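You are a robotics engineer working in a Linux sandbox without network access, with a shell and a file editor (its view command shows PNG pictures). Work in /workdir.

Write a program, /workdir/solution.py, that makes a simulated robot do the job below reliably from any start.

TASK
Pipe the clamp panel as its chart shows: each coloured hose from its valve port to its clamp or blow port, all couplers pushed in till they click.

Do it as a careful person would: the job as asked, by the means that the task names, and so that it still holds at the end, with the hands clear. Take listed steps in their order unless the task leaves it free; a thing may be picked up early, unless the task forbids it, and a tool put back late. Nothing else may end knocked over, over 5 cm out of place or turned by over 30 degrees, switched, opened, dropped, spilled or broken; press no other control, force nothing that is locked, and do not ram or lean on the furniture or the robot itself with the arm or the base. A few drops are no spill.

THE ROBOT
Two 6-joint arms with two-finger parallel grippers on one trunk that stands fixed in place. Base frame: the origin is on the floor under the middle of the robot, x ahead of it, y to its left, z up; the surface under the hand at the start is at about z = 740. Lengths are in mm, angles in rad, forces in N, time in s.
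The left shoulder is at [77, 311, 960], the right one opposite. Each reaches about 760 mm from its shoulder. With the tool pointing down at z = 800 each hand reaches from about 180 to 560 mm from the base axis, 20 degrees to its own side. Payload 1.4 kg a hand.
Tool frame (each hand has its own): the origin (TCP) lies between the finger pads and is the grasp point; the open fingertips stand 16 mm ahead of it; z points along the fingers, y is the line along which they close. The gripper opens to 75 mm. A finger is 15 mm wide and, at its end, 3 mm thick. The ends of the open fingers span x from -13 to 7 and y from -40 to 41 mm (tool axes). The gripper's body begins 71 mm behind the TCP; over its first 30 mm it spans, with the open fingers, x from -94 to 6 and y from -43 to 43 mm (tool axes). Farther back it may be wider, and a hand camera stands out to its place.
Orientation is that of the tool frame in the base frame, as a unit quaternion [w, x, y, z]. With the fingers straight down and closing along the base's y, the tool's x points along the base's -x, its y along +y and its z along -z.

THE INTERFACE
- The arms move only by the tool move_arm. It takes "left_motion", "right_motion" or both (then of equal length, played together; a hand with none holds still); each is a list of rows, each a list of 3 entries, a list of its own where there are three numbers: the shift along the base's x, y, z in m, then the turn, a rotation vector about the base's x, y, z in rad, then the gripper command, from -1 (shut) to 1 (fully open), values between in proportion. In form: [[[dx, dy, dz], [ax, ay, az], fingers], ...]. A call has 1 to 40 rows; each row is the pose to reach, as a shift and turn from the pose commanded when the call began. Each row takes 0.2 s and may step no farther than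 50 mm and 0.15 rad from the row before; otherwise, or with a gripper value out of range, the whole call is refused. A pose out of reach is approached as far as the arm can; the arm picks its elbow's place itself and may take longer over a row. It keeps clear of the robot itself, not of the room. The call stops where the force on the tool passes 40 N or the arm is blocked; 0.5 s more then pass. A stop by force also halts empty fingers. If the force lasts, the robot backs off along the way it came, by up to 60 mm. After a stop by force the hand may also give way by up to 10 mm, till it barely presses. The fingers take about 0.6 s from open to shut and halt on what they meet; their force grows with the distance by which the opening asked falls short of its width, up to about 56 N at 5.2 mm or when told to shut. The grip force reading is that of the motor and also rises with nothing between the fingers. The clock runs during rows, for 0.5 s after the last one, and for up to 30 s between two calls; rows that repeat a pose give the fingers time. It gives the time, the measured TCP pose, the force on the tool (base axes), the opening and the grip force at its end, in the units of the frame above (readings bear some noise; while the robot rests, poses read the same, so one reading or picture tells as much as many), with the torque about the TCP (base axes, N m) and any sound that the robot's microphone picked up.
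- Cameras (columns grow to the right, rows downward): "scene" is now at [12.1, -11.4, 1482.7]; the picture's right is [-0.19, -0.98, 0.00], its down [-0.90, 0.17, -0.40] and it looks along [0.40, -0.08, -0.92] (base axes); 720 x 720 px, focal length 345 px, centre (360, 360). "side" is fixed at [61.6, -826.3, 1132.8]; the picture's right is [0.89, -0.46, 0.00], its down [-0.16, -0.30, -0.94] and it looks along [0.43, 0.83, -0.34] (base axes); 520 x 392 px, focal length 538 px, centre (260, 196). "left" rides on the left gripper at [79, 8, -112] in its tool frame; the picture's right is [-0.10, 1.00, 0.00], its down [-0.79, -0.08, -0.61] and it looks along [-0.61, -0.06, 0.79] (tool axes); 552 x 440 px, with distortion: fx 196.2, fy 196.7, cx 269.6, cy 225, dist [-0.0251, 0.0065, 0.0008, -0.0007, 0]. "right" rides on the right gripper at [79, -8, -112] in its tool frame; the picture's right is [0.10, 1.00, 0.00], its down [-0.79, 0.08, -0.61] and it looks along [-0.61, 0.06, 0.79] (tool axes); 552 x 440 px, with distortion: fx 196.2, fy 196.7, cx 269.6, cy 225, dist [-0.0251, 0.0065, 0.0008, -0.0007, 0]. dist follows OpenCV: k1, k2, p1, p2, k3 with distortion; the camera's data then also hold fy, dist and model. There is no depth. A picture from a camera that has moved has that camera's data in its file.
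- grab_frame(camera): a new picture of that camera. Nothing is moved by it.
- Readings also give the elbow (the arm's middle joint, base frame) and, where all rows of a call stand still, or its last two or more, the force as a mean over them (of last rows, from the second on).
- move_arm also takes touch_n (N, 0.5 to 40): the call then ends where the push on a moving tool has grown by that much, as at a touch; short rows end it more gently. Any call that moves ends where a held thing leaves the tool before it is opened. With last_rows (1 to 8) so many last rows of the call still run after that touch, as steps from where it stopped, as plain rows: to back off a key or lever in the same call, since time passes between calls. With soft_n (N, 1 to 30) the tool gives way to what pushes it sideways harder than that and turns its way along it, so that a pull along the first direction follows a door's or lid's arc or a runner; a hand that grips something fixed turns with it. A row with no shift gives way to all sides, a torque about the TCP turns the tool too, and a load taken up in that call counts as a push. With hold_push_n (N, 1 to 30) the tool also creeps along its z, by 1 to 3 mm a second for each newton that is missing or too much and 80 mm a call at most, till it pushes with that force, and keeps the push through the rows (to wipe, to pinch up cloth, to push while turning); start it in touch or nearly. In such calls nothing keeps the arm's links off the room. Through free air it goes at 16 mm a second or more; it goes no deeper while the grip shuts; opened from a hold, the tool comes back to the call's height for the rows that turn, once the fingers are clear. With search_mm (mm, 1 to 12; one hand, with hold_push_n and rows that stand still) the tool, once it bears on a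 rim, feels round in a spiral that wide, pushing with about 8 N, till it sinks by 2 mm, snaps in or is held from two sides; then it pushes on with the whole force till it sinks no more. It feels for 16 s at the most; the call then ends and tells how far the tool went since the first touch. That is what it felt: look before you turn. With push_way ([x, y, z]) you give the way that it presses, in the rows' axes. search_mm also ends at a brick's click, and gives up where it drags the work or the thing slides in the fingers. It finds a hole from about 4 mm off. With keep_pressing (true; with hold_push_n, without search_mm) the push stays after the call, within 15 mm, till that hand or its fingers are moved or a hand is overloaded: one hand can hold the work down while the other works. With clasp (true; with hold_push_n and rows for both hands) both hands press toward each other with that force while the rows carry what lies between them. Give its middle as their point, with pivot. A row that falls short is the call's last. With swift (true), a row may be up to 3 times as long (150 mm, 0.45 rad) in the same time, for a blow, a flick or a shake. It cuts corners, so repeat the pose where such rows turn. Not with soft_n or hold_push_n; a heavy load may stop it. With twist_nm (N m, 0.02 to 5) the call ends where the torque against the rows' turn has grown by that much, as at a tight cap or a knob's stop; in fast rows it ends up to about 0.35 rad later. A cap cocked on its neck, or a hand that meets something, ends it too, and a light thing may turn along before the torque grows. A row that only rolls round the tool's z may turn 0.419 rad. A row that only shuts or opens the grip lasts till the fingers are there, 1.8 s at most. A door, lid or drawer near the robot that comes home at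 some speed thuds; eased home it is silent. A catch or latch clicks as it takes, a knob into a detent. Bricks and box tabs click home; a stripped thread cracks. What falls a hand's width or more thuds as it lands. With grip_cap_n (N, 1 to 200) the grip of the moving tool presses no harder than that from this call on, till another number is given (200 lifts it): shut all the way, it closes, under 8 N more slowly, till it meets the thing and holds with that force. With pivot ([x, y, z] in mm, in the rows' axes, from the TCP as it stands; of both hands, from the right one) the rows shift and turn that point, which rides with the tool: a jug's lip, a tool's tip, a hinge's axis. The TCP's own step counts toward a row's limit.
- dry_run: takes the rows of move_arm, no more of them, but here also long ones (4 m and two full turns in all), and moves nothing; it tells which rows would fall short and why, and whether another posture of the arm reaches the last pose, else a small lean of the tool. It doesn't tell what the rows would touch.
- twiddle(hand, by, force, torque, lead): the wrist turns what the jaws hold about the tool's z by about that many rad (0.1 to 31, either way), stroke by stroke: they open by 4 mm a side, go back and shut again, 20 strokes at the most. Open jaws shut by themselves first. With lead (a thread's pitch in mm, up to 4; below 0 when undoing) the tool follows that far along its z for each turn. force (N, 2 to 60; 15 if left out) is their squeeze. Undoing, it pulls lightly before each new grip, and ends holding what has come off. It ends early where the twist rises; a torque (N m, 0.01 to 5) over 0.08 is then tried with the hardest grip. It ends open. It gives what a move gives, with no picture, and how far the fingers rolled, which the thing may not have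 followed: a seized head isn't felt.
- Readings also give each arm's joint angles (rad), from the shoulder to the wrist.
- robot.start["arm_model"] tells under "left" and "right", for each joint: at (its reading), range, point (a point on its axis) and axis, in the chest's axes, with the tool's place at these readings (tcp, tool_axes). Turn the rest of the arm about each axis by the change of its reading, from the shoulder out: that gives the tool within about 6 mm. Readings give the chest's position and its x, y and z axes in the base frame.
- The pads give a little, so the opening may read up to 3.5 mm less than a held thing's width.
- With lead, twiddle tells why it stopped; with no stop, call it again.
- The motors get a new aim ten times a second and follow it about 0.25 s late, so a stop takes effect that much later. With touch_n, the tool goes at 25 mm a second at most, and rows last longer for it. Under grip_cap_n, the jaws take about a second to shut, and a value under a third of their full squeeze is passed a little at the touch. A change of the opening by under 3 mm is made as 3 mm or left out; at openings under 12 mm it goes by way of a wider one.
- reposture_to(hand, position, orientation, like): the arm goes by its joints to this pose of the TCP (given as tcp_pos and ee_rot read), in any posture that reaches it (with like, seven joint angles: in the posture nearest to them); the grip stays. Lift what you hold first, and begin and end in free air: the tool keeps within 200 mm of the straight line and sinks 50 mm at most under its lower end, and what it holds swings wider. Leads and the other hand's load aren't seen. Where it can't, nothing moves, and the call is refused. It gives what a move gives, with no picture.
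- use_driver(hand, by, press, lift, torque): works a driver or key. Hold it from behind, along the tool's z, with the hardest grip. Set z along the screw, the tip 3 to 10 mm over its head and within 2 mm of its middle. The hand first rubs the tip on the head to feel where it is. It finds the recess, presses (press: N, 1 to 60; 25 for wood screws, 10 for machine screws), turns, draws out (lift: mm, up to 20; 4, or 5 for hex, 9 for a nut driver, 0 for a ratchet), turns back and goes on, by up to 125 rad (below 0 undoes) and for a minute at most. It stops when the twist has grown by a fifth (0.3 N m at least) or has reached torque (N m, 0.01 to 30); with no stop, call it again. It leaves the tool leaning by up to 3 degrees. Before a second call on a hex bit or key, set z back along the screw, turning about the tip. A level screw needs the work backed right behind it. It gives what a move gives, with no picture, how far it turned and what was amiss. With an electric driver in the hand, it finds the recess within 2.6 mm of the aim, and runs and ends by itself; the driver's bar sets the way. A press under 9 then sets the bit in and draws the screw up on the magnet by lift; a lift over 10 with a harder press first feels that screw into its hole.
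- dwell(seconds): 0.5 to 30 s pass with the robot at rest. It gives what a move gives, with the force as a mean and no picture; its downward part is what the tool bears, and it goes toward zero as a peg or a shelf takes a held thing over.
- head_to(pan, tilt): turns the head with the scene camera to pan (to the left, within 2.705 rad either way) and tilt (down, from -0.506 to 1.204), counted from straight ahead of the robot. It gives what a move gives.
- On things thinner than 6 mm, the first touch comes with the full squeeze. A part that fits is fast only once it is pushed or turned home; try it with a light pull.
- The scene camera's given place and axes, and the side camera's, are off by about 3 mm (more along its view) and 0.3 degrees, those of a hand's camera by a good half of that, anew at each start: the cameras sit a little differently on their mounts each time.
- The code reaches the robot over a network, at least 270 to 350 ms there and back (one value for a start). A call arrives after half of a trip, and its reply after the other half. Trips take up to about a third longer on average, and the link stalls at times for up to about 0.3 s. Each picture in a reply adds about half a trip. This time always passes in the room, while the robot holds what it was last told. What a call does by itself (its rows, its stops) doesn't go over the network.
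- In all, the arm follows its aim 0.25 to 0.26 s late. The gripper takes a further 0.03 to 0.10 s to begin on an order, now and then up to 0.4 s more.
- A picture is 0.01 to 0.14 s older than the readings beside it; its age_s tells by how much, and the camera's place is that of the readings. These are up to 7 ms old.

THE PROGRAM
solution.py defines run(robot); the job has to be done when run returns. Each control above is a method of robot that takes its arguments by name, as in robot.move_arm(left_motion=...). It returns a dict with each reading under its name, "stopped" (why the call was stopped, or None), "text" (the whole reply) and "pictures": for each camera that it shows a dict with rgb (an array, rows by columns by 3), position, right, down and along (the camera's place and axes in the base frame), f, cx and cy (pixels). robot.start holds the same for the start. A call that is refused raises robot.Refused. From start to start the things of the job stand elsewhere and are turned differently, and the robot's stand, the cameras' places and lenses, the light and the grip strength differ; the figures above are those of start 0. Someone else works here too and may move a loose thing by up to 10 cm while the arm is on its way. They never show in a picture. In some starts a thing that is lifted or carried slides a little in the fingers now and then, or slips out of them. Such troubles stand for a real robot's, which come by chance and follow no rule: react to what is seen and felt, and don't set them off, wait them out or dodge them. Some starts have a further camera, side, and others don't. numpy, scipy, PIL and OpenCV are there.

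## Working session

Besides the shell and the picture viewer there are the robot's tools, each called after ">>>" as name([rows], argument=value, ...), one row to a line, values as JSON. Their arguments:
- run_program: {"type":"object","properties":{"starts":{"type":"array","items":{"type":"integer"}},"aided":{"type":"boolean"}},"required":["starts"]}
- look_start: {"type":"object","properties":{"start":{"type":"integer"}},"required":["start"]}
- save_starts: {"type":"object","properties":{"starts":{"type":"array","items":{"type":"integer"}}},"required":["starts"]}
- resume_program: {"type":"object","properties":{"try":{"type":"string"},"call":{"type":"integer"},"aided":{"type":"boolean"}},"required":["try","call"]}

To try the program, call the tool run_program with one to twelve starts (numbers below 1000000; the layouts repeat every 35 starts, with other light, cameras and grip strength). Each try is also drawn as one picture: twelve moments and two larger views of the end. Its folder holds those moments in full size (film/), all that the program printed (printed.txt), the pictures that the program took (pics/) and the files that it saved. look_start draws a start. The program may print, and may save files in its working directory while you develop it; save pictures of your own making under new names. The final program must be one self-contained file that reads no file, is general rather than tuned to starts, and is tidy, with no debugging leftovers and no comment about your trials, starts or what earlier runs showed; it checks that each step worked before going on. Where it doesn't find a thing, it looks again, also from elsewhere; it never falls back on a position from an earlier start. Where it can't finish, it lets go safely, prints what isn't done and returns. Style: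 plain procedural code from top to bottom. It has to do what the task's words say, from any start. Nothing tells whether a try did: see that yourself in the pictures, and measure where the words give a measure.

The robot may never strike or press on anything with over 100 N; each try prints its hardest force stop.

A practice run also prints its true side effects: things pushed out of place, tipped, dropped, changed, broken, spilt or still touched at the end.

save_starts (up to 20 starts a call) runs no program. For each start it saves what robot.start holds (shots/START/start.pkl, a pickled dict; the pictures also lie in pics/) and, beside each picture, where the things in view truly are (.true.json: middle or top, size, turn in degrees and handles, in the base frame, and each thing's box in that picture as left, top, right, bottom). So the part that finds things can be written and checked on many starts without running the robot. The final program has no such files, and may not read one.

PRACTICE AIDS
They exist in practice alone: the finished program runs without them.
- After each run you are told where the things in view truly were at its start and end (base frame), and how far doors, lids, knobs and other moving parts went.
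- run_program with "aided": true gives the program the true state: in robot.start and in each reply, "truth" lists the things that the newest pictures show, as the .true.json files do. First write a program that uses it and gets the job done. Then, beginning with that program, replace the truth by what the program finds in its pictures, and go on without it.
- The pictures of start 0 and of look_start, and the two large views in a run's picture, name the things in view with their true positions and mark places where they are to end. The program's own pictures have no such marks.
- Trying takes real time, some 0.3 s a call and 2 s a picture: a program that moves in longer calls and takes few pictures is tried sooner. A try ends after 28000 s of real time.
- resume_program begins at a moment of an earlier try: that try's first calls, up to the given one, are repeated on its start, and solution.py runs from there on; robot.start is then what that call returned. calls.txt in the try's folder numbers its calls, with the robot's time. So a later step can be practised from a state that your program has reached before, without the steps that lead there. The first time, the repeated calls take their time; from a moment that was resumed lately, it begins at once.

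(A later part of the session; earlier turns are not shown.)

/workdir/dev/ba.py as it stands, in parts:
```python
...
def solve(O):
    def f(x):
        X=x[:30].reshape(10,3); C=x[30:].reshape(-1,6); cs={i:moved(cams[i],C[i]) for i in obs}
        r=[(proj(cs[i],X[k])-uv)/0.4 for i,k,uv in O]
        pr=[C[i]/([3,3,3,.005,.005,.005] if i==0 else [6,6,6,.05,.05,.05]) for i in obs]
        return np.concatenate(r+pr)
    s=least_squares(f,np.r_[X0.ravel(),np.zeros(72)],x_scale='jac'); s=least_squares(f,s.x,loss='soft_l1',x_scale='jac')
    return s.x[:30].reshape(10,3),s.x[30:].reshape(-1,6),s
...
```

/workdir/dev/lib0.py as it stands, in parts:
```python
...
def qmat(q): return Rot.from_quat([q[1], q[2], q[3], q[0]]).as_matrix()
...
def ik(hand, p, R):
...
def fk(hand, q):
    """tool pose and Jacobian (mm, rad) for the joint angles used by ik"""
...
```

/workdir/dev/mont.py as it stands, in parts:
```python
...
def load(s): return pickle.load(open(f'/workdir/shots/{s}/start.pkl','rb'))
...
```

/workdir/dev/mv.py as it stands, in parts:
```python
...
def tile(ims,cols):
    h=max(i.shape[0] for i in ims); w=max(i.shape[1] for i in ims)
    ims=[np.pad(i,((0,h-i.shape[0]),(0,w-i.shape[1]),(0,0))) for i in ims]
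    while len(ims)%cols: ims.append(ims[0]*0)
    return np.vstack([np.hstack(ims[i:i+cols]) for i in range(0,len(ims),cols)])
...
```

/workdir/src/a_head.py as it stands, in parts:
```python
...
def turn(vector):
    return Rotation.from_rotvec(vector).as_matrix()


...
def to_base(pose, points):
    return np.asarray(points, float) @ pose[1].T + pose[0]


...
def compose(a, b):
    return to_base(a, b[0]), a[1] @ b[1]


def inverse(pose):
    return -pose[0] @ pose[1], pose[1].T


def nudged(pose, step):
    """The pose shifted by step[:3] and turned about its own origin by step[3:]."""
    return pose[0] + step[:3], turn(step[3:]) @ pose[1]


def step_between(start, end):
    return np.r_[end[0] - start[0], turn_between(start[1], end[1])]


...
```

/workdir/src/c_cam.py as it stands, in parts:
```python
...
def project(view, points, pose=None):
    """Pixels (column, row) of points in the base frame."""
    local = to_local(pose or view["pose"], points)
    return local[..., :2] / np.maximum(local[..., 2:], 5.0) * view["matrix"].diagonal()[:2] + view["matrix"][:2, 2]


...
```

```bash
cd /workdir && cat dev/lib0.py && cat dev/t_reg.py && cat dev/mv.py && cat dev/e9.py
```

```text
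import numpy as np, cv2, pickle, os, sys, time
from scipy.spatial.transform import Rotation as Rot

SIDE = {'left': 1.0, 'right': -1.0}
def unit(v):
    v = np.asarray(v, float); return v / np.linalg.norm(v)
def qmat(q): return Rot.from_quat([q[1], q[2], q[3], q[0]]).as_matrix()
def tool(heading, lean):
    """heading (deg) of tool -x when upright; lean (deg) >0: fingers point outward along heading"""
    return Rot.from_euler('z', heading, degrees=True).as_matrix() @ Rot.from_euler('y', -lean, degrees=True).as_matrix() @ np.diag([-1., 1, -1])
def ik(hand, p, R):
    w = np.asarray(p, float) - 44 * R[:, 0] - 166.5 * R[:, 2] - np.array([60, 300 * SIDE[hand], 960])
    q1 = np.arctan2(w[1], w[0]); r = np.array([np.cos(q1), np.sin(q1), 0]); n = np.array([-r[1], r[0], 0])
    z = R[:, 2]; q5 = np.arcsin(np.clip(z @ n, -1, 1)); ph = np.arctan2(z @ r, z[2]) % (2 * np.pi)
    a = w @ r - 20 - 73.9 * np.sin(ph); b = w[2] - 73.9 * np.cos(ph); D = np.hypot(a, b)
    c = (D * D - 264 ** 2 - 252.3 ** 2) / (2 * 264 * 252.3)
    e = np.arccos(np.clip(c, -1, 1)); q2 = np.arctan2(a, b) - np.arctan2(252.3 * np.sin(e), 264 + 252.3 * np.cos(e))
    q3 = e + 0.240; q4 = ph - q2 - q3
    x0 = r * np.cos(ph) - np.array([0, 0, 1]) * np.sin(ph)
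    q6 = np.arctan2(np.cross(x0, R[:, 0]) @ z, x0 @ R[:, 0])
    m = min((516.3 - D) / 100, 2.059 - q2, q2 + 1.536, 3.054 - q3, 1.536 - abs(q4), 1.536 - abs(q5), 2.059 - abs(q6))
    return np.array([q1, q2, q3, q4, q5, q6]), m
S = {}
LOG = []
def note(r, tag=''):
    S['r'] = r; S['truth'] = r.get('truth')
    LOG.append((tag, {k: v for k, v in r.items() if k != 'pictures'}))
    return r
def begin(robot):
    S['robot'] = robot; S['grip'] = {h: (1.0 if robot.start[h + '_finger_gap'] > 70 else -1.0 if robot.start[h + '_finger_gap'] < 17 else robot.start[h + '_finger_gap'] / 37.5 - 1) for h in SIDE}; S['n'] = 0
    note(robot.start, 'start')
def end():
    pickle.dump(LOG, open('log.pkl', 'wb'))
def pose(h):
    return np.array(S['r'][h + '_tcp_pos'], float), qmat(S['r'][h + '_ee_rot'])
def show(h, tag=''):
    r = S['r']; print(tag, 't', r['clock'], h, r[h + '_tcp_pos'], 'F', r[h + '_force'], 'gap', r[h + '_finger_gap'], r[h + '_gripper_force'], 'stop', r['stopped'])
def rel(h, d, w=(0, 0, 0), grip=None, step=30, astep=0.12, hold=0, **kw):
    d = np.asarray(d, float); w = np.asarray(w, float)
    if grip is not None: S['grip'][h] = grip
    n = int(max(1, np.ceil(np.linalg.norm(d) / step), np.ceil(np.linalg.norm(w) / astep)))
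    rows = [[(d * min(i, n) / n / 1000).tolist(), (w * min(i, n) / n).tolist(), S['grip'][h]] for i in range(1, n + 1 + hold)]
    return note(S['robot'].move_arm(**{h + '_motion': rows}, **kw), 'move')
def goto(h, p, R=None, **kw):
    p0, R0 = pose(h)
    w = np.zeros(3) if R is None else Rot.from_matrix(R @ R0.T).as_rotvec()
    r = rel(h, np.asarray(p, float) - p0, w, **kw)
    p1, R1 = pose(h)
    print('goto', h, np.round(p, 1), 'err', np.round(p1 - p, 1), '' if R is None else np.round(np.degrees(Rot.from_matrix(R1 @ R.T).as_rotvec()), 1), 'F', r[h + '_force'], r['stopped'], 't', r['clock'])
    return r
def snap(cam, tag=''):
    r = S['robot'].grab_frame(camera=cam)
    pic = r['pictures'][cam]
    pickle.dump({'pic': pic, 'r': {k: v for k, v in S['r'].items() if k != 'pictures'}, 'truth': r.get('truth'), 'cam': cam}, open('s%03d_%s_%s.pkl' % (S['n'], cam, tag), 'wb'))
    S['n'] += 1; S['truth'] = r.get('truth'); S['g'] = r
    return pic
def couplers(col):
    return sorted([t for t in S['truth'] if t['name'] == col + ' coupler'], key=lambda t: t['centre'][0])
def tr(col='yellow'):
    print('   truth',[(t['centre'],t['yaw'],t['tilt']) for t in couplers(col)])
def held(h,col='yellow'):
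    return min(couplers(col),key=lambda t:np.linalg.norm(np.array(t['centre'])-pose(h)[0]))
def extra():
    print('   ',[l for l in S['r']['text'].split('\n') if not l.startswith(('left','right','chest','head','clock'))])
def fk(hand, q):
    """tool pose and Jacobian (mm, rad) for the joint angles used by ik"""
    r = np.array([np.cos(q[0]), np.sin(q[0]), 0]); n = np.array([-r[1], r[0], 0]); up = np.array([0, 0, 1.])
    along = lambda a: r * np.sin(a) + up * np.cos(a)
    p1 = np.array([60, 300 * SIDE[hand], 960.]); p2 = p1 + 20 * r; p3 = p2 + 264 * along(q[1]); p4 = p3 + 252.3 * along(q[1] + q[2] - 0.240)
    ph = q[1] + q[2] + q[3]; p5 = p4 + 73.9 * along(ph); x0 = along(ph + np.pi / 2)
    z = along(ph) * np.cos(q[4]) + n * np.sin(q[4]); x = x0 * np.cos(q[5]) + np.cross(z, x0) * np.sin(q[5])
    p = p5 + 44 * x + 166.5 * z
    ax = np.array([up, n, n, n, x0, z]); ax[4] = np.cross(along(ph), n)
    J = np.vstack([np.cross(ax, p - np.array([p1, p2, p3, p4, p5, p5])).T, ax.T])
    return p, np.array([x, np.cross(z, x), z]).T, J
KJ = np.array([340, 340, 340, 11, 11, 11.])
def lean_for(h, F, at, T=(0, 0, 0)):
    """command offset (shift, turn) that makes the arm exert force F at point `at`"""
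    p, R = pose(h); q, _ = ik(h, p, R); p0, R0, J = fk(h, q)
    F = np.asarray(F, float)
    tau = J.T @ np.r_[F / 1000, np.cross((np.asarray(at) - p) / 1000, F) + np.asarray(T)]
    p1, R1, _ = fk(h, q + tau / KJ)
    return p + p1 - p0, R1 @ R0.T @ R
CMD = {}
def path(h, poses, **kw):
    p0, R0 = CMD[h]
    rows = [[((p - p0) / 1000).tolist(), Rot.from_matrix(R @ R0.T).as_rotvec().tolist(), S['grip'][h]] for p, R in poses]
    r = note(S['robot'].move_arm(**{h + '_motion': rows}, **kw), 'move')
    CMD[h] = pose(h) if r['stopped'] else poses[-1]
    LOG[-1][1]['cmd'] = CMD[h]
    return r
def line(h, p, R=None, n=1, hold=0, **kw):
    p0, R0 = CMD[h]; R = R0 if R is None else R; w = Rot.from_matrix(R @ R0.T).as_rotvec(); p = np.asarray(p, float)
    n = int(max(n, np.ceil(np.linalg.norm(p - p0) / 40), np.ceil(np.linalg.norm(w) / 0.13)))
    return path(h, [(p0 + (p - p0) * min(i, n) / n, Rot.from_rotvec(w * min(i, n) / n).as_matrix() @ R0) for i in range(1, n + hold + 1)], **kw)
import sys,time,glob
for f in sorted(glob.glob('/workdir/src/[a-c]_*.py')): exec(compile(open(f).read(),f,'exec'))
from mv import shot,tile,pickle
np.set_printoptions(precision=2,suppress=True,linewidth=200)
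out={}
for run in ('11.12','11.26','11.19'):
    v=make_view(shot(run,0)['pic']); panel=find_panel(v); print(run,panel[0],np.degrees(np.arctan2(panel[1][1,0],panel[1][0,0])),v['dbg'][2].sum(),v['dbg'][3], to_base(panel,VALVE_PORTS[3]))
    R=[];t=time.time();s=''
    for i in range(1,53):
        d=shot(run,i); v=make_view(d['pic']); p0=v['pose']
        info=register(v,panel,np.diag([5,5,5,.04,.04,.04])**2)
        if info is None: s+=' X%d'%i; continue
        pts,pix,good,n=v['dbg']; e=project(v,pts)-pix
        s+=' %d/%d:%.2f'%(good.sum(),n,np.sqrt((e[good]**2).mean()))
        R.append(dict(i=i,hand=d['cam'],r=d['r'],read=p0,pose=v['pose'],info=info,pts=to_local(panel,pts),pix=pix,good=good,matrix=v['matrix']))
    print(s,time.time()-t); out[run]=(panel,R)
pickle.dump(out,open('reg.pkl','wb'))
#!/usr/bin/env python3
"""mv.py run ids cols scale [x0 y0 x1 y1]"""
import sys,glob,pickle,cv2,numpy as np
def rundir(n):
    n=str(n); r,_,s=n.partition('.')
    return sorted(glob.glob('/workdir/runs/%03d_start%s'%(int(r),s or '*')))[0]
def shot(run,i): return pickle.load(open(glob.glob(rundir(run)+'/s%03d_*.pkl'%i)[0],'rb'))
def tile(ims,cols):
    h=max(i.shape[0] for i in ims); w=max(i.shape[1] for i in ims)
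    ims=[np.pad(i,((0,h-i.shape[0]),(0,w-i.shape[1]),(0,0))) for i in ims]
    while len(ims)%cols: ims.append(ims[0]*0)
    return np.vstack([np.hstack(ims[i:i+cols]) for i in range(0,len(ims),cols)])
def ids(s):
    o=[]
    for p in s.split(','):
        if '-' in p: a,b=p.split('-'); o+=list(range(int(a),int(b)+1))
        else: o.append(int(p))
    return o
if __name__=='__main__':
    a=sys.argv; ims=[]
    for i in ids(a[2]):
        d=shot(a[1],i); im=d['pic']['rgb']
        if len(a)>5: x0,y0,x1,y1=map(int,a[5:9]); im=im[y0:y1,x0:x1]
        elif im.shape[0]==720: im=im[140:580,84:636]
        im=cv2.resize(im,None,fx=float(a[4]),fy=float(a[4]),interpolation=cv2.INTER_CUBIC if float(a[4])>=1 else cv2.INTER_AREA)
        cv2.putText(im,'%d %s'%(i,d['cam']),(4,16),0,0.55,(255,255,0),1,cv2.LINE_AA); ims.append(im)
    cv2.imwrite('/workdir/view/a.png',tile(ims,int(a[3]))[:,:,::-1])
def run(robot):
    begin(robot)
    rng=np.random.default_rng(1)
    goto('left',[250,430,1000],tool(0,0)); goto('right',[250,-430,1000],tool(0,0)); snap('scene')
    for h in ('right','left'):
        s=SIDE[h]; n=0
        while n<26:
            R=tool(-s*rng.uniform(0,120),rng.uniform(-20,50))
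            R=Rot.from_rotvec(R[:,0]*np.radians(rng.uniform(-20,20))).as_matrix()@R
            view=R@unit([rng.uniform(-0.2,0.05),0,1])
            cam=np.array([350,0,760])+rng.uniform(-30,30,3)*[1,1,0]-view*rng.uniform(220,340)
            p=cam-R@[79,0,-112]
            pts=p+np.array([[0,0,16],[-94,0,-71],[79,0,-112],[-44,0,-166]])@R.T
            if pts[:,2].min()<850 or pts[:,0].min()<230 or pts[:,0].max()>520 or ik(h,p,R)[1]<0.15: continue
            p0,R0=pose(h); w=Rot.from_matrix(R@R0.T).as_rotvec()
            if min(ik(h,p0+(p-p0)*t,Rot.from_rotvec(w*t).as_matrix()@R0)[1] for t in np.linspace(0,1,9))<0.05: continue
            goto(h,p,R,hold=1); snap(h); n+=1
        goto(h,[250,430*s,1000],tool(0,0))
    goto('right',[350,-60,900],tool(0,0),grip=-0.6); snap('side'); snap('scene'); snap('right')
    for p,R in [([350,100,960],tool(-90,55)),([300,100,1020],tool(-60,55)),([420,120,900],tool(-50,50))]:
        goto('left',p,R); snap('left')
    goto('right',[300,-430,1000],tool(-27,0)); snap('side')
    goto('right',[300,-430,1000],tool(63,0)); snap('side')
    goto('right',[300,-430,1000],tool(63,0),grip=1,hold=3); snap('side')
    end()
```

View /workdir/start0/pics/000_scene.png

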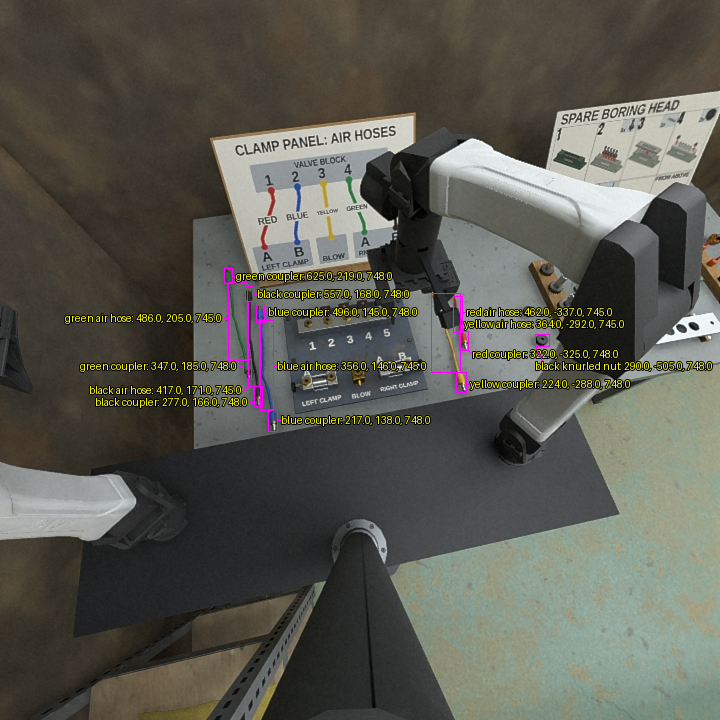

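```bash
cd /workdir/dev && ls ../runs/005_start12 ../runs/010_start12 ../runs/009_start12 ../runs/004_start12 ../runs/007_start12 && python3 mv.py 11.12 0,1,5,30,53,55 3 1
```

```text
../runs/004_start12:
calls.txt
film
film.png
log.pkl
pics
printed.txt
s000_right_.pkl
s001_right_.pkl
s002_right_.pkl
s003_side_.pkl
s004_left_.pkl
s005_right_.pkl
s006_side_.pkl
solution.py

../runs/005_start12:
calls.txt
film
film.png
log.pkl
pics
printed.txt
s000_right_.pkl
s001_side_.pkl
s002_side_.pkl
s003_side_.pkl
s004_side_.pkl
s005_right_.pkl
s006_side_.pkl
s007_left_.pkl
s008_scene_.pkl
solution.py

../runs/007_start12:
calls.txt
film
film.png
log.pkl
pics
printed.txt
s000_side_.pkl
s001_right_.pkl
s002_side_.pkl
solution.py

../runs/009_start12:
calls.txt
film
film.png
log.pkl
pics
printed.txt
s000_side_.pkl
solution.py

../runs/010_start12:
calls.txt
film
film.png
log.pkl
pics
printed.txt
s000_side_.pkl
solution.py
```

View /workdir/view/a.png

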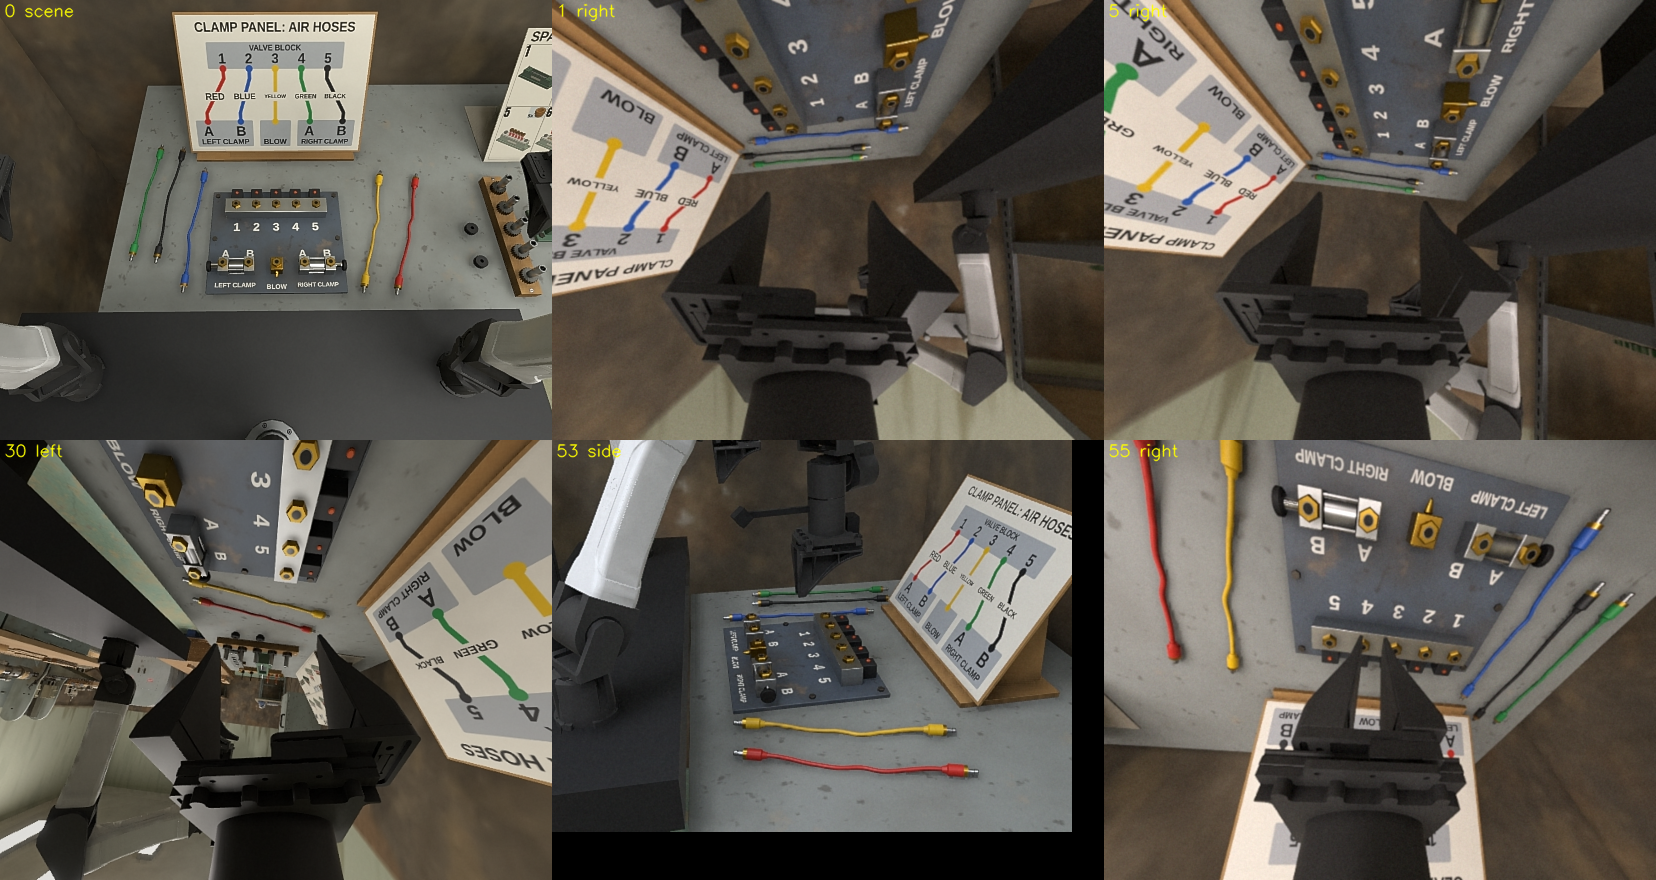

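```bash
cd /workdir/dev && cat > t_arm.py <<'EOF'
import sys,time,glob,pickle
for f in sorted(glob.glob('/workdir/src/[a-c]_*.py')): exec(compile(open(f).read(),f,'exec'))
import lib0
np.set_printoptions(precision=2,suppress=True,linewidth=220)
D=pickle.load(open('reg.pkl','rb'))
for run,(panel,R) in D.items():
  for hand in HANDS:
    V=[v for v in R if v['hand']==hand]
    print(run,hand)
    for v in V[:26]:
        r=v['r']; q=np.array(r[hand+'_joint angles']); p=np.array(r[hand+'_tcp_pos']); Rm=lib0.qmat(r[hand+'_ee_rot'])
        qi,_=lib0.ik(hand,p,Rm); p0,R0,J=lib0.fk(hand,qi)
        mount=compose(inverse((p,Rm)),v['read'])
        true=compose(v['pose'],inverse(mount))
        st=step_between((p,Rm),true)
        dq=np.linalg.solve(J,st)
        sd=np.sqrt(np.diag(np.linalg.inv(v['info'])))
        if run=='11.12': print(q,qi,'dq',np.degrees(dq),'sd',sd[:3],np.degrees(sd[3:]))
EOF
python3 t_arm.py; python3 - <<'EOF'
import pickle
s=pickle.load(open('/workdir/shots/12/start.pkl','rb'))
print(s.keys()); print(s['arm_model'])
EOF
```

```text
11.12 left
[0.95 0.67 0.   1.15 1.11 1.8  0.29] [-0.95  0.67  1.15  1.11  0.23 -0.29] dq [-0.22 -2.09  4.07 -4.31  0.25 -0.25] sd [1.68 1.78 1.12] [0.32 0.38 0.18]
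[ 0.65  0.21  0.    1.91  0.45  1.28 -0.28] [-0.65  0.21  1.91  0.45 -0.29  0.28] dq [ 0.27 -1.81  2.69 -3.51  0.2   0.05] sd [1.25 0.77 0.75] [0.2  0.21 0.17]
[ 0.52  0.27  0.    1.85  0.5   1.23 -0.03] [-0.52  0.27  1.85  0.5  -0.34  0.03] dq [ 0.44 -1.85  3.08 -4.05 -0.18  0.44] sd [1.38 0.95 1.17] [0.26 0.22 0.2 ]
[ 0.53  0.6   0.    1.27  1.02  0.94 -0.78] [-0.53  0.6   1.27  1.01 -0.63  0.78] dq [ 0.02 -3.01  5.32 -5.6   0.49 -0.42] sd [1.95 0.99 1.25] [0.27 0.32 0.25]
[ 0.93  0.37  0.    1.76  0.78  1.53 -0.92] [-0.93  0.37  1.76  0.78 -0.04  0.92] dq [-0.38 -1.8   3.23 -4.21  0.11 -0.41] sd [1.13 0.71 0.7 ] [0.2  0.26 0.09]
[0.91 0.54 0.   1.07 1.27 1.74 0.24] [-0.91  0.54  1.07  1.27  0.17 -0.25] dq [-0.21 -2.69  4.72 -4.59 -0.01  0.  ] sd [2.08 2.04 1.12] [0.32 0.36 0.14]
[ 0.23  0.09  0.    2.04  0.78  0.69 -1.52] [-0.23  0.09  2.04  0.78 -0.88  1.52] dq [ 0.69 -2.53  3.15 -3.66 -0.19  0.36] sd [1.37 0.61 1.  ] [0.17 0.19 0.18]
[ 0.43  0.26  0.    1.9   0.5   0.82 -0.77] [-0.43  0.26  1.9   0.5  -0.75  0.77] dq [ 0.26 -2.2   3.43 -4.39  0.06 -0.07] sd [1.52 0.62 1.03] [0.2  0.22 0.23]
[ 0.83  0.77  0.    0.89  1.31  1.47 -0.29] [-0.83  0.77  0.89  1.31 -0.1   0.29] dq [-0.03 -3.94  7.65 -6.6   0.17  0.02] sd [1.76 1.82 0.91] [0.36 0.34 0.15]
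[ 0.34  0.21  0.    2.04  0.59  0.75 -1.17] [-0.34  0.21  2.03  0.59 -0.82  1.17] dq [ 0.38 -2.4   3.28 -4.21  0.09 -0.16] sd [1.02 0.45 0.68] [0.13 0.17 0.16]
[ 0.56  0.1   0.    1.94  0.66  1.11 -1.01] [-0.56  0.1   1.95  0.66 -0.46  1.01] dq [-0.07 -2.41  3.31 -4.14  0.2  -0.21] sd [1.49 0.72 1.01] [0.2  0.25 0.16]
[ 0.37  0.15  0.    1.79  0.95  0.81 -1.25] [-0.37  0.15  1.79  0.96 -0.76  1.25] dq [ 0.26 -2.83  3.84 -4.5   0.1  -0.22] sd [1.6  0.75 1.11] [0.2  0.23 0.18]
[ 1.05  0.64  0.    1.01  1.34  1.64 -0.5 ] [-1.05  0.64  1.01  1.34  0.07  0.51] dq [-0.39 -2.85  5.39 -5.22 -0.01 -0.37] sd [2.62 2.3  1.12] [0.4  0.45 0.16]
[ 0.55  0.42  0.    1.7   0.66  1.16 -0.41] [-0.55  0.43  1.7   0.66 -0.42  0.4 ] dq [ 0.32 -1.9   3.39 -4.35  0.11  0.12] sd [1.1  0.58 0.84] [0.2  0.2  0.16]
[ 0.85  0.3   0.    1.84  0.47  1.41 -0.61] [-0.85  0.3   1.84  0.47 -0.17  0.61] dq [-0.06 -1.55  2.78 -3.81 -0.06  0.03] sd [1.52 0.86 0.9 ] [0.24 0.29 0.2 ]
[0.56 0.1  0.   1.82 0.81 1.46 0.24] [-0.56  0.1   1.82  0.81 -0.11 -0.24] dq [ 0.13 -1.67  1.96 -2.78  0.26  0.24] sd [1.53 1.49 1.24] [0.28 0.25 0.16]
[0.56 0.18 0.   1.89 0.61 1.28 0.  ] [-0.56  0.18  1.89  0.61 -0.3  -0.  ] dq [ 0.16 -1.75  2.34 -3.2   0.17  0.25] sd [1.2  0.95 0.95] [0.22 0.21 0.15]
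[ 0.56  0.23  0.    1.55  1.14  0.98 -1.31] [-0.56  0.23  1.56  1.14 -0.59  1.3 ] dq [-0.03 -2.9   4.32 -4.9   0.24 -0.45] sd [2.56 1.37 1.46] [0.3  0.36 0.24]
[ 1.03  0.54  0.    1.19  1.14  1.57 -0.64] [-1.03  0.54  1.19  1.14 -0.    0.64] dq [-0.22 -1.83  3.48 -4.05 -0.18 -0.06] sd [3.2  2.57 1.68] [0.51 0.56 0.21]
[ 0.58  0.41  0.    1.64  0.74  0.9  -0.83] [-0.58  0.41  1.64  0.74 -0.67  0.83] dq [-0.08 -2.31  3.89 -4.78  0.4  -0.36] sd [1.78 0.78 0.97] [0.23 0.29 0.25]
[ 0.61  0.2   0.    2.04  0.43  1.24 -0.15] [-0.61  0.2   2.04  0.43 -0.33  0.15] dq [ 0.24 -1.76  2.45 -3.33  0.39  0.08] sd [0.83 0.58 0.69] [0.16 0.17 0.12]
[ 0.86  0.27  0.    1.56  0.81  1.63 -0.11] [-0.86  0.27  1.56  0.81  0.06  0.11] dq [ 0.22 -2.07  3.27 -3.88 -0.13  0.13] sd [2.57 2.26 1.26] [0.4  0.39 0.27]
[ 1.07  0.71  0.    1.18  1.13  1.71 -0.67] [-1.07  0.71  1.18  1.14  0.14  0.67] dq [-0.2  -1.74  3.81 -4.36 -0.09 -0.36] sd [1.53 1.47 0.78] [0.34 0.34 0.09]
[0.95 0.48 0.   1.38 0.95 1.84 0.26] [-0.95  0.48  1.38  0.95  0.27 -0.26] dq [-0.4  -1.76  3.27 -3.82  0.25 -0.21] sd [1.79 1.96 1.18] [0.33 0.38 0.21]
[ 0.52  0.07  0.    2.26  0.16  1.   -0.48] [-0.51  0.06  2.26  0.16 -0.57  0.48] dq [ 0.13 -2.    2.53 -3.4   0.17  0.07] sd [0.93 0.47 0.64] [0.14 0.16 0.15]
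[ 0.86  0.83  0.    0.99  1.19  1.32 -0.64] [-0.86  0.83  0.99  1.19 -0.25  0.64] dq [ 0.12 -3.5   7.26 -6.89 -0.24 -0.2 ] sd [1.66 1.19 0.88] [0.34 0.36 0.18]
11.12 right
[ 0.45  0.08  0.    2.09  0.41  0.92 -0.53] [ 0.45  0.08  2.09  0.41  0.65 -0.53] dq [ 1.47 -0.01  0.04 -2.87 -0.11 -2.09] sd [1.95 0.83 1.42] [0.27 0.26 0.29]
[0.56 0.48 0.   1.22 1.24 1.41 0.27] [0.56 0.48 1.22 1.24 0.16 0.27] dq [ 0.68  0.18  0.17 -2.71  0.59 -2.82] sd [1.84 1.8  1.12] [0.33 0.3  0.13]
[ 0.74  0.46  0.    1.64  0.84  1.07 -1.21] [ 0.74  0.46  1.64  0.84  0.5  -1.21] dq [ 1.43  0.25 -0.36 -2.44 -0.23 -1.84] sd [2.23 1.23 0.82] [0.33 0.43 0.31]
[ 0.85  0.19  0.    2.    0.37  1.4  -0.38] [ 0.85  0.19  2.    0.37  0.18 -0.38] dq [ 1.36  1.28 -1.7  -1.08 -0.42 -2.61] sd [1.09 0.78 0.9 ] [0.23 0.22 0.15]
[ 0.52 -0.06  0.    2.15  0.48  1.14 -0.67] [ 0.52 -0.06  2.15  0.48  0.43 -0.67] dq [ 2.   -0.05 -0.04 -2.51 -0.6  -1.84] sd [1.06 0.53 0.77] [0.15 0.18 0.13]
[ 0.44 -0.21  0.    2.29  0.59  0.98 -1.11] [ 0.44 -0.21  2.28  0.59  0.59 -1.11] dq [ 2.61 -0.95  0.74 -3.33 -0.8  -0.9 ] sd [1.01 0.53 0.93] [0.16 0.17 0.12]
[ 0.85  0.56  0.    1.14  1.3   1.46 -1.01] [ 0.85  0.56  1.15  1.3   0.11 -1.01] dq [ 1.19  0.47 -0.06 -2.45  0.57 -2.54] sd [2.85 1.95 1.05] [0.37 0.5  0.16]
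[ 0.95  0.85  0.    1.04  1.22  1.76 -0.45] [ 0.95  0.85  1.04  1.22 -0.19 -0.45] dq [ 0.66  1.87 -2.56 -0.82  0.83 -2.78] sd [1.33 1.16 0.48] [0.28 0.3  0.09]
[0.86 0.81 0.   0.96 1.35 1.71 0.07] [ 0.86  0.8   0.97  1.35 -0.14  0.07] dq [ 0.84  1.74 -2.38 -1.12  0.79 -2.91] sd [1.44 1.35 0.6 ] [0.27 0.29 0.1 ]
[0.77 0.28 0.   1.6  0.85 1.71 0.5 ] [ 0.77  0.28  1.6   0.85 -0.14  0.5 ] dq [ 0.77  0.98 -1.02 -1.79  0.58 -3.14] sd [2.34 2.86 1.21] [0.46 0.44 0.28]
[ 0.86  0.79  0.    1.12  1.16  1.54 -0.83] [ 0.86  0.79  1.12  1.16  0.03 -0.83] dq [ 0.76  1.33 -1.59 -1.41  0.81 -2.62] sd [1.24 0.93 0.56] [0.25 0.3  0.1 ]
[ 0.79  0.01  0.    2.29  0.17  1.45 -0.35] [ 0.79  0.01  2.29  0.17  0.12 -0.35] dq [ 1.82  0.58 -0.85 -1.61 -0.65 -2.59] sd [1.05 0.71 0.73] [0.17 0.19 0.17]
[ 0.79 -0.07  0.    2.42  0.03  1.39 -0.33] [ 0.79 -0.07  2.42  0.03  0.19 -0.33] dq [ 1.42  0.52 -0.85 -1.6  -0.48 -2.83] sd [1.58 0.9  1.03] [0.22 0.24 0.25]
[ 0.56  0.16  0.    1.91  0.58  1.17 -0.43] [ 0.57  0.16  1.91  0.57  0.4  -0.43] dq [ 1.21  0.49 -0.44 -2.31  0.06 -2.42] sd [1.29 0.75 0.89] [0.2  0.22 0.16]
[ 0.54  0.24  0.    1.97  0.44  1.12 -0.21] [ 0.54  0.24  1.97  0.44  0.45 -0.22] dq [ 1.31  0.22 -0.31 -2.35  0.03 -2.5 ] sd [1.13 0.67 0.76] [0.19 0.2  0.17]
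[ 0.96  0.9   0.    0.81  1.25  1.74 -0.22] [ 0.96  0.9   0.81  1.25 -0.17 -0.22] dq [ 0.72  2.66 -4.08 -0.12  0.85 -2.99] sd [1.76 1.69 0.65] [0.39 0.37 0.14]
[0.54 0.68 0.   1.34 0.96 1.33 0.3 ] [0.54 0.67 1.34 0.96 0.24 0.3 ] dq [ 0.63  0.63 -0.44 -2.34  0.56 -2.88] sd [1.   1.04 0.76] [0.27 0.23 0.12]
[ 0.75  0.27  0.    1.82  0.69  1.31 -0.74] [ 0.75  0.27  1.82  0.69  0.26 -0.74] dq [ 1.29  0.67 -0.65 -2.06  0.01 -2.28] sd [1.1  0.64 0.7 ] [0.18 0.22 0.12]
[0.75 0.13 0.   2.26 0.03 1.54 0.02] [0.75 0.13 2.26 0.03 0.03 0.02] dq [ 1.28  0.5  -0.76 -1.63 -0.37 -2.89] sd [1.26 0.97 0.78] [0.22 0.21 0.24]
[ 0.52  0.38  0.    1.49  1.13  1.04 -0.9 ] [ 0.52  0.38  1.49  1.13  0.53 -0.9 ] dq [ 1.47  0.01  0.15 -2.84  0.41 -1.98] sd [1.42 0.8  0.99] [0.2  0.24 0.14]
[ 0.54  0.07  0.    2.12  0.45  1.16 -0.18] [ 0.54  0.06  2.12  0.45  0.41 -0.18] dq [ 1.41  0.13 -0.33 -2.26 -0.31 -2.23] sd [0.87 0.56 0.73] [0.15 0.17 0.12]
[ 0.84  0.46  0.    1.22  1.18  1.5  -0.18] [ 0.84  0.46  1.22  1.17  0.07 -0.18] dq [ 0.54  0.86 -0.77 -2.18  0.92 -3.12] sd [2.44 2.2  1.17] [0.39 0.39 0.18]
[ 0.74  0.29  0.    1.69  0.76  1.42 -0.17] [ 0.74  0.29  1.69  0.76  0.15 -0.17] dq [ 1.    0.87 -0.97 -1.84  0.17 -2.68] sd [1.36 1.15 0.84] [0.25 0.25 0.15]
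[0.7  0.44 0.   1.36 1.08 1.56 0.28] [0.7  0.44 1.36 1.08 0.01 0.28] dq [ 0.77  0.72 -0.7  -2.11  0.63 -2.98] sd [1.65 1.6  0.88] [0.3  0.3  0.13]
[ 0.67 -0.08  0.    2.5  -0.12  1.4  -0.09] [ 0.67 -0.08  2.5  -0.12  0.17 -0.09] dq [ 1.68  0.33 -0.76 -1.53 -0.7  -2.81] sd [1.53 1.04 0.99] [0.23 0.21 0.28]
[ 0.27  0.39  0.    1.74  1.01  0.74 -1.67] [ 0.27  0.39  1.74  1.01  0.83 -1.67] dq [ 1.58 -1.28  1.43 -3.76  0.43 -1.37] sd [0.91 0.51 0.86] [0.14 0.18 0.13]
11.26 left
11.26 right
11.19 left
11.19 right
dict_keys(['stopped', 'text', 'clock', 'left_tcp_pos', 'left_ee_rot', 'left_force', 'left_wrist_torque', 'left_finger_gap', 'left_gripper_force', 'left_joint angles', 'left_elbow', 'right_tcp_pos', 'right_ee_rot', 'right_force', 'right_wrist_torque', 'right_finger_gap', 'right_gripper_force', 'right_joint angles', 'right_elbow', 'chest position', 'chest axes', 'head pan, tilt', 'pictures', 'arm_model'])
{'left': {'at': [0.31259, 0.27681, 0.0, 1.53222, 1.3357, 1.56992, 0.31015], 'range': [[-2.58309, 3.01942], [-1.53589, 2.05949], [0.0, 0.0], [0.03491, 3.05433], [-1.53589, 1.53589], [0.03491, 3.10669], [-2.05949, 2.05949]], 'point': [[60.0, 300.0, -40.9], [79.0, 293.8, 0.0], [79.0, 293.8, 0.0], [147.7, 271.6, 253.9], [387.7, 194.1, 254.4], [425.1, 182.0, 180.3], [387.4, 194.2, 145.1]], 'axis': [[0.0, 0.0, -1.0], [0.3075, 0.9516, 0.0], [0.0, 0.0, 0.0], [0.3075, 0.9516, 0.0], [0.3075, 0.9516, 0.0], [0.9515, -0.3075, -0.0031], [0.0033, -0.0001, 1.0]], 'slides': [False, False, False, False, False, False, False], 'tcp': [343.0, 194.3, 14.3], 'tool_axes': [[-1.0, 0.0023, 0.0033], [0.0023, 1.0, 0.0001], [-0.0033, 0.0001, -1.0]]}, 'right': {'at': [0.55292, 0.2974, 0.0, 1.42122, 1.42192, 1.56748, 0.55083], 'range': [[-2.58309, 3.01942], [-1.53589, 2.05949], [0.0, 0.0], [0.03491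, 3.05433], [-1.53589, 1.53589], [0.03491, 3.10669], [-2.05949, 2.05949]], 'point': [[60.0, -300.0, -40.9], [77.0, -289.5, 0.0], [77.0, -289.5, 0.0], [142.9, -248.8, 252.4], [356.6, -116.9, 275.7], [390.3, -96.2, 201.7], [356.7, -116.8, 166.4]], 'axis': [[0.0, 0.0, 1.0], [-0.5251, 0.851, 0.0], [0.0, 0.0, 0.0], [-0.5251, 0.851, 0.0], [-0.5251, 0.851, 0.0], [-0.851, -0.5251, -0.001], [-0.0008, 0.0033, -1.0]], 'slides': [False, False, False, False, False, False, False], 'tcp': [312.5, -116.5, 35.4], 'tool_axes': [[-1.0, -0.002, 0.0008], [-0.002, 1.0, 0.0033], [-0.0008, 0.0033, -1.0]]}}
```

```bash
cd /workdir/dev && cat > t_arm2.py <<'EOF'
import sys,time,glob,pickle
for f in sorted(glob.glob('/workdir/src/[a-c]_*.py')): exec(compile(open(f).read(),f,'exec'))
import lib0
np.set_printoptions(precision=2,suppress=True,linewidth=220)
D=pickle.load(open('reg.pkl','rb'))
def grav(hand,q):
    p,R,J=lib0.fk(hand,q)
    # lever arms (m) of a mass near the gripper's motor
    c=p+R@[-35,0,-115]
    w=np.r_[0,0,-1,np.cross(c-p,[0,0,-1])]
    t=J.T@w
    return t
def prep(R):
    prev={}
    for v in R:
        hand=v['hand']; r=v['r']; p=np.array(r[hand+'_tcp_pos']); Rm=lib0.qmat(r[hand+'_ee_rot'])
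        v['q']=lib0.ik(hand,p,Rm)[0]; v['tool']=lib0.fk(hand,v['q'])[:2]; v['mount']=compose(inverse(v['tool']),v['read']); v['g']=grav(hand,v['q'])
        v['dir']=np.sign(v['q']-prev.get(hand,v['q'])); prev[hand]=v['q']
def model(v,x,use):
    k=HANDS.index(v['hand']); a=x[6+24*k:30+24*k]
    dq=a[:6]+use[0]*a[12:18]*v['g']/[1,400,300,100,100,20]+use[1]*a[18:24]*v['dir']+use[2]*a[18:24]*np.tanh(v['g']/10)
    t=lib0.fk(v['hand'],v['q']+dq)[:2]
    return compose(t,compose(v['mount'],(a[6:9],turn(a[9:12]))))
for run,(panel,R) in D.items():
  prep(R)
  for use in [(0,0,0),(1,0,0),(1,1,0),(1,0,1)]:
    sig=np.r_[6,6,1,1e-4,1e-4,.02,np.tile(np.r_[[.03]*6,2,2,3,.003,.003,.003,[.02]*6,[.01]*6],2)]
    def res(z,raw=False):
        x=z*sig; pn=nudged(panel,x[:6]); o=[]
        for v in R:
            g=v['good']; e=project(v,to_base(pn,v['pts'][g]),model(v,x,use))-v['pix'][g]; o.append(e.ravel())
        o=np.concatenate(o)
        return o if raw else np.r_[o/0.5,z]
    s=least_squares(res,np.zeros(len(sig))); x=s.x*sig
    base=np.concatenate([(project(v,to_base(panel,v['pts'][v['good']]))-v['pix'][v['good']]).ravel() for v in R])
    print(run,use,'rms %.3f (free %.3f)'%(res(s.x,True).std(),base.std()),'panel',nudged(panel,x[:6])[0],'v4',to_base(nudged(panel,x[:6]),VALVE_PORTS[3]))
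    for k in (0,1):
        a=x[6+24*k:30+24*k]; print('    off',np.degrees(a[:6]),'cam',a[6:9],np.degrees(a[9:12]),'flex',np.degrees(a[12:18]),'lash',np.degrees(a[18:24]))
EOF
time python3 t_arm2.py
```

```text
11.12 (0, 0, 0) rms 0.712 (free 0.386) panel [359.83 -13.74 737.66] v4 [429.36 -59.48 784.14]
    off [ 0.06  0.83 -0.05 -3.19 -0.46  0.48] cam [-0.26  0.84  1.32] [0.13 0.13 0.07] flex [ 0. -0. -0.  0.  0.  0.] lash [-0. -0. -0. -0.  0. -0.]
    off [-0.97  0.68  0.08 -2.24  0.88 -4.11] cam [-0.06  2.08  1.61] [-0.13  0.26  0.08] flex [0. 0. 0. 0. 0. 0.] lash [0. 0. 0. 0. 0. 0.]
11.12 (1, 0, 0) rms 0.670 (free 0.386) panel [356.39 -15.69 737.88] v4 [425.78 -61.65 784.37]
    off [-0.41 -0.62  0.38 -3.25 -0.45  0.19] cam [ 0.17 -1.03  3.07] [0.06 0.14 0.08] flex [-0.    0.71  0.12  0.38  1.16  0.38] lash [ 0.  0. -0. -0.  0.  0.]
    off [-0.93 -1.23  0.85 -2.45  0.98 -3.93] cam [-0.26  1.88  1.84] [-0.16  0.24  0.08] flex [-0.    1.11  0.43 -0.17  1.06  0.89] lash [0. 0. 0. 0. 0. 0.]
11.12 (1, 1, 0) rms 0.593 (free 0.386) panel [357.73 -14.99 738.45] v4 [427.16 -60.88 784.94]
    off [-0.25 -0.71  0.23 -3.01 -0.37  0.28] cam [-0.26 -1.47  3.54] [-0.06  0.19  0.13] flex [-0.    0.82 -0.01  0.61  1.3  -0.1 ] lash [-0.09 -0.02 -0.01 -0.01 -0.09 -0.03]
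    off [-0.92 -1.09  0.54 -2.42  0.96 -3.93] cam [-0.23  2.38  2.41] [-0.1   0.19  0.02] flex [ 0.    1.02  0.55 -0.07  1.2   0.06] lash [-0.1  -0.03 -0.02 -0.   -0.07 -0.03]
11.12 (1, 0, 1) rms 0.615 (free 0.386) panel [357.35 -14.37 738.09] v4 [426.86 -60.13 784.57]
    off [-0.25 -0.75  0.63 -3.09 -0.36  0.17] cam [ 0.04 -1.43  3.39] [0.1  0.11 0.08] flex [-0.    0.78 -0.24  0.61  0.13 -0.04] lash [ 0.   -0.08  0.07 -0.12  0.25  0.02]
    off [-0.77 -0.94  0.84 -2.39  0.79 -3.93] cam [-0.82  0.86  2.28] [-0.17  0.4   0.23] flex [-0.    1.02 -0.13  0.22 -1.46  0.34] lash [-0.   -0.1   0.09 -0.01  0.46  0.18]
11.26 (0, 0, 0) rms 0.760 (free 0.376) panel [350.12  -6.96 738.9 ] v4 [420.81 -50.9  785.38]
    off [ 1.05  0.93 -0.08  1.05  0.11  0.58] cam [-2.67  0.48  1.52] [0.1  0.12 0.06] flex [-0. -0. -0. -0. -0. -0.] lash [-0. -0. -0.  0. -0.  0.]
    off [ 0.8   0.56  0.15 -1.2  -1.54  2.37] cam [0.31 1.29 0.38] [-0.26  0.31  0.3 ] flex [0. 0. 0. 0. 0. 0.] lash [0. 0. 0. 0. 0. 0.]
11.26 (1, 0, 0) rms 0.695 (free 0.376) panel [344.96  -8.94 740.42] v4 [415.57 -52.99 786.9 ]
    off [ 0.45 -0.94  0.46  1.   -0.01  0.1 ] cam [-2.5  -0.52  2.79] [0.07 0.25 0.15] flex [0.   0.82 0.38 0.09 1.28 0.65] lash [-0. -0.  0.  0.  0. -0.]
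    off [ 1.05 -2.03  1.39 -1.41 -1.48  2.65] cam [0.   2.01 0.03] [-0.26  0.29  0.31] flex [-0.    1.58  0.19 -0.17  0.92  1.19] lash [0. 0. 0. 0. 0. 0.]
11.26 (1, 1, 0) rms 0.612 (free 0.376) panel [345.88  -7.04 740.83] v4 [416.58 -50.96 787.31]
    off [ 0.68 -1.31  0.67  1.16  0.04  0.21] cam [-2.65 -0.81  2.92] [-0.04  0.26  0.17] flex [-0.    1.09  0.16  0.23  1.59  0.54] lash [-0.04 -0.02 -0.01 -0.01 -0.03  0.03]
    off [ 1.2  -1.78  1.01 -1.36 -1.49  2.7 ] cam [0.14 2.27 1.06] [-0.19  0.2   0.23] flex [ 0.    1.38  0.29 -0.02  1.18  0.14] lash [-0.13 -0.03 -0.02  0.   -0.09 -0.03]
11.26 (1, 0, 1) rms 0.653 (free 0.376) panel [345.74  -8.01 740.58] v4 [416.42 -51.96 787.06]
    off [ 0.57 -0.96  0.64  0.96  0.09  0.12] cam [-2.88 -1.25  3.13] [0.08 0.23 0.15] flex [ 0.    0.86 -0.04  0.32 -0.15  0.11] lash [-0.   -0.11  0.07  0.15  0.33  0.11]
    off [ 1.14 -1.58  1.27 -1.38 -1.6   2.67] cam [-0.35  1.42  0.19] [-0.26  0.39  0.38] flex [-0.    1.41 -0.19  0.04 -0.97  0.58] lash [ 0.   -0.18  0.14  0.01  0.33  0.26]
11.19 (0, 0, 0) rms 0.781 (free 0.382) panel [349.95  -9.55 738.91] v4 [420.03 -54.47 785.37]
    off [ 1.09  1.03 -0.31  1.1  -0.95 -1.27] cam [-1.08  2.04 -1.43] [-0.12 -0.1  -0.09] flex [ 0. -0.  0. -0.  0.  0.] lash [-0.  0. -0. -0. -0. -0.]
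    off [-0.94  0.76  0.23 -0.12  0.93  1.38] cam [ 1.66  1.25 -0.57] [-0.23  0.23  0.19] flex [0. 0. 0. 0. 0. 0.] lash [0. 0. 0. 0. 0. 0.]
11.19 (1, 0, 0) rms 0.681 (free 0.382) panel [344.09 -11.55 740.8 ] v4 [414.14 -56.49 787.27]
    off [ 0.4  -1.61  0.45  0.97 -1.04 -1.9 ] cam [-0.59  0.72  0.33] [-0.15  0.02 -0.01] flex [0.   1.3  0.4  0.26 1.58 0.71] lash [ 0. -0. -0.  0.  0. -0.]
    off [-0.6  -2.87  1.49 -0.23  0.9   1.72] cam [ 1.11  0.67 -0.16] [-0.32  0.28  0.22] flex [0.   2.3  0.25 0.24 1.52 1.31] lash [0. 0. 0. 0. 0. 0.]
11.19 (1, 1, 0) rms 0.621 (free 0.382) panel [345.44  -9.88 741.57] v4 [415.57 -54.7  788.04]
    off [ 0.67 -1.77  0.47  1.17 -1.   -1.74] cam [-0.77  0.51  0.35] [-0.23  0.   -0.03] flex [0.   1.41 0.23 0.37 1.73 0.6 ] lash [-0.03 -0.   -0.01 -0.02 -0.02 -0.02]
    off [-0.5  -2.65  1.03 -0.19  0.85  1.72] cam [1.08 1.21 0.57] [-0.22  0.24  0.24] flex [-0.    2.17  0.38  0.37  1.56  0.22] lash [-0.1  -0.06 -0.03 -0.01 -0.06 -0.07]
11.19 (1, 0, 1) rms 0.647 (free 0.382) panel [344.95 -10.34 740.95] v4 [415.12 -55.09 787.42]
    off [ 0.58 -1.61  0.63  1.   -0.97 -1.87] cam [-0.85  0.23  0.6 ] [-0.14  0.02 -0.02] flex [0.   1.37 0.09 0.44 0.72 0.23] lash [ 0.   -0.18  0.07  0.04  0.22  0.11]
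    off [-0.45 -2.29  1.3  -0.19  0.73  1.7 ] cam [ 0.7   0.03 -0.02] [-0.31  0.4   0.35] flex [-0.    2.13 -0.16  0.51 -0.68  0.67] lash [ 0.   -0.25  0.14 -0.01  0.38  0.26]
real	0m30.217s
user	0m38.203s
sys	0m0.096s
```

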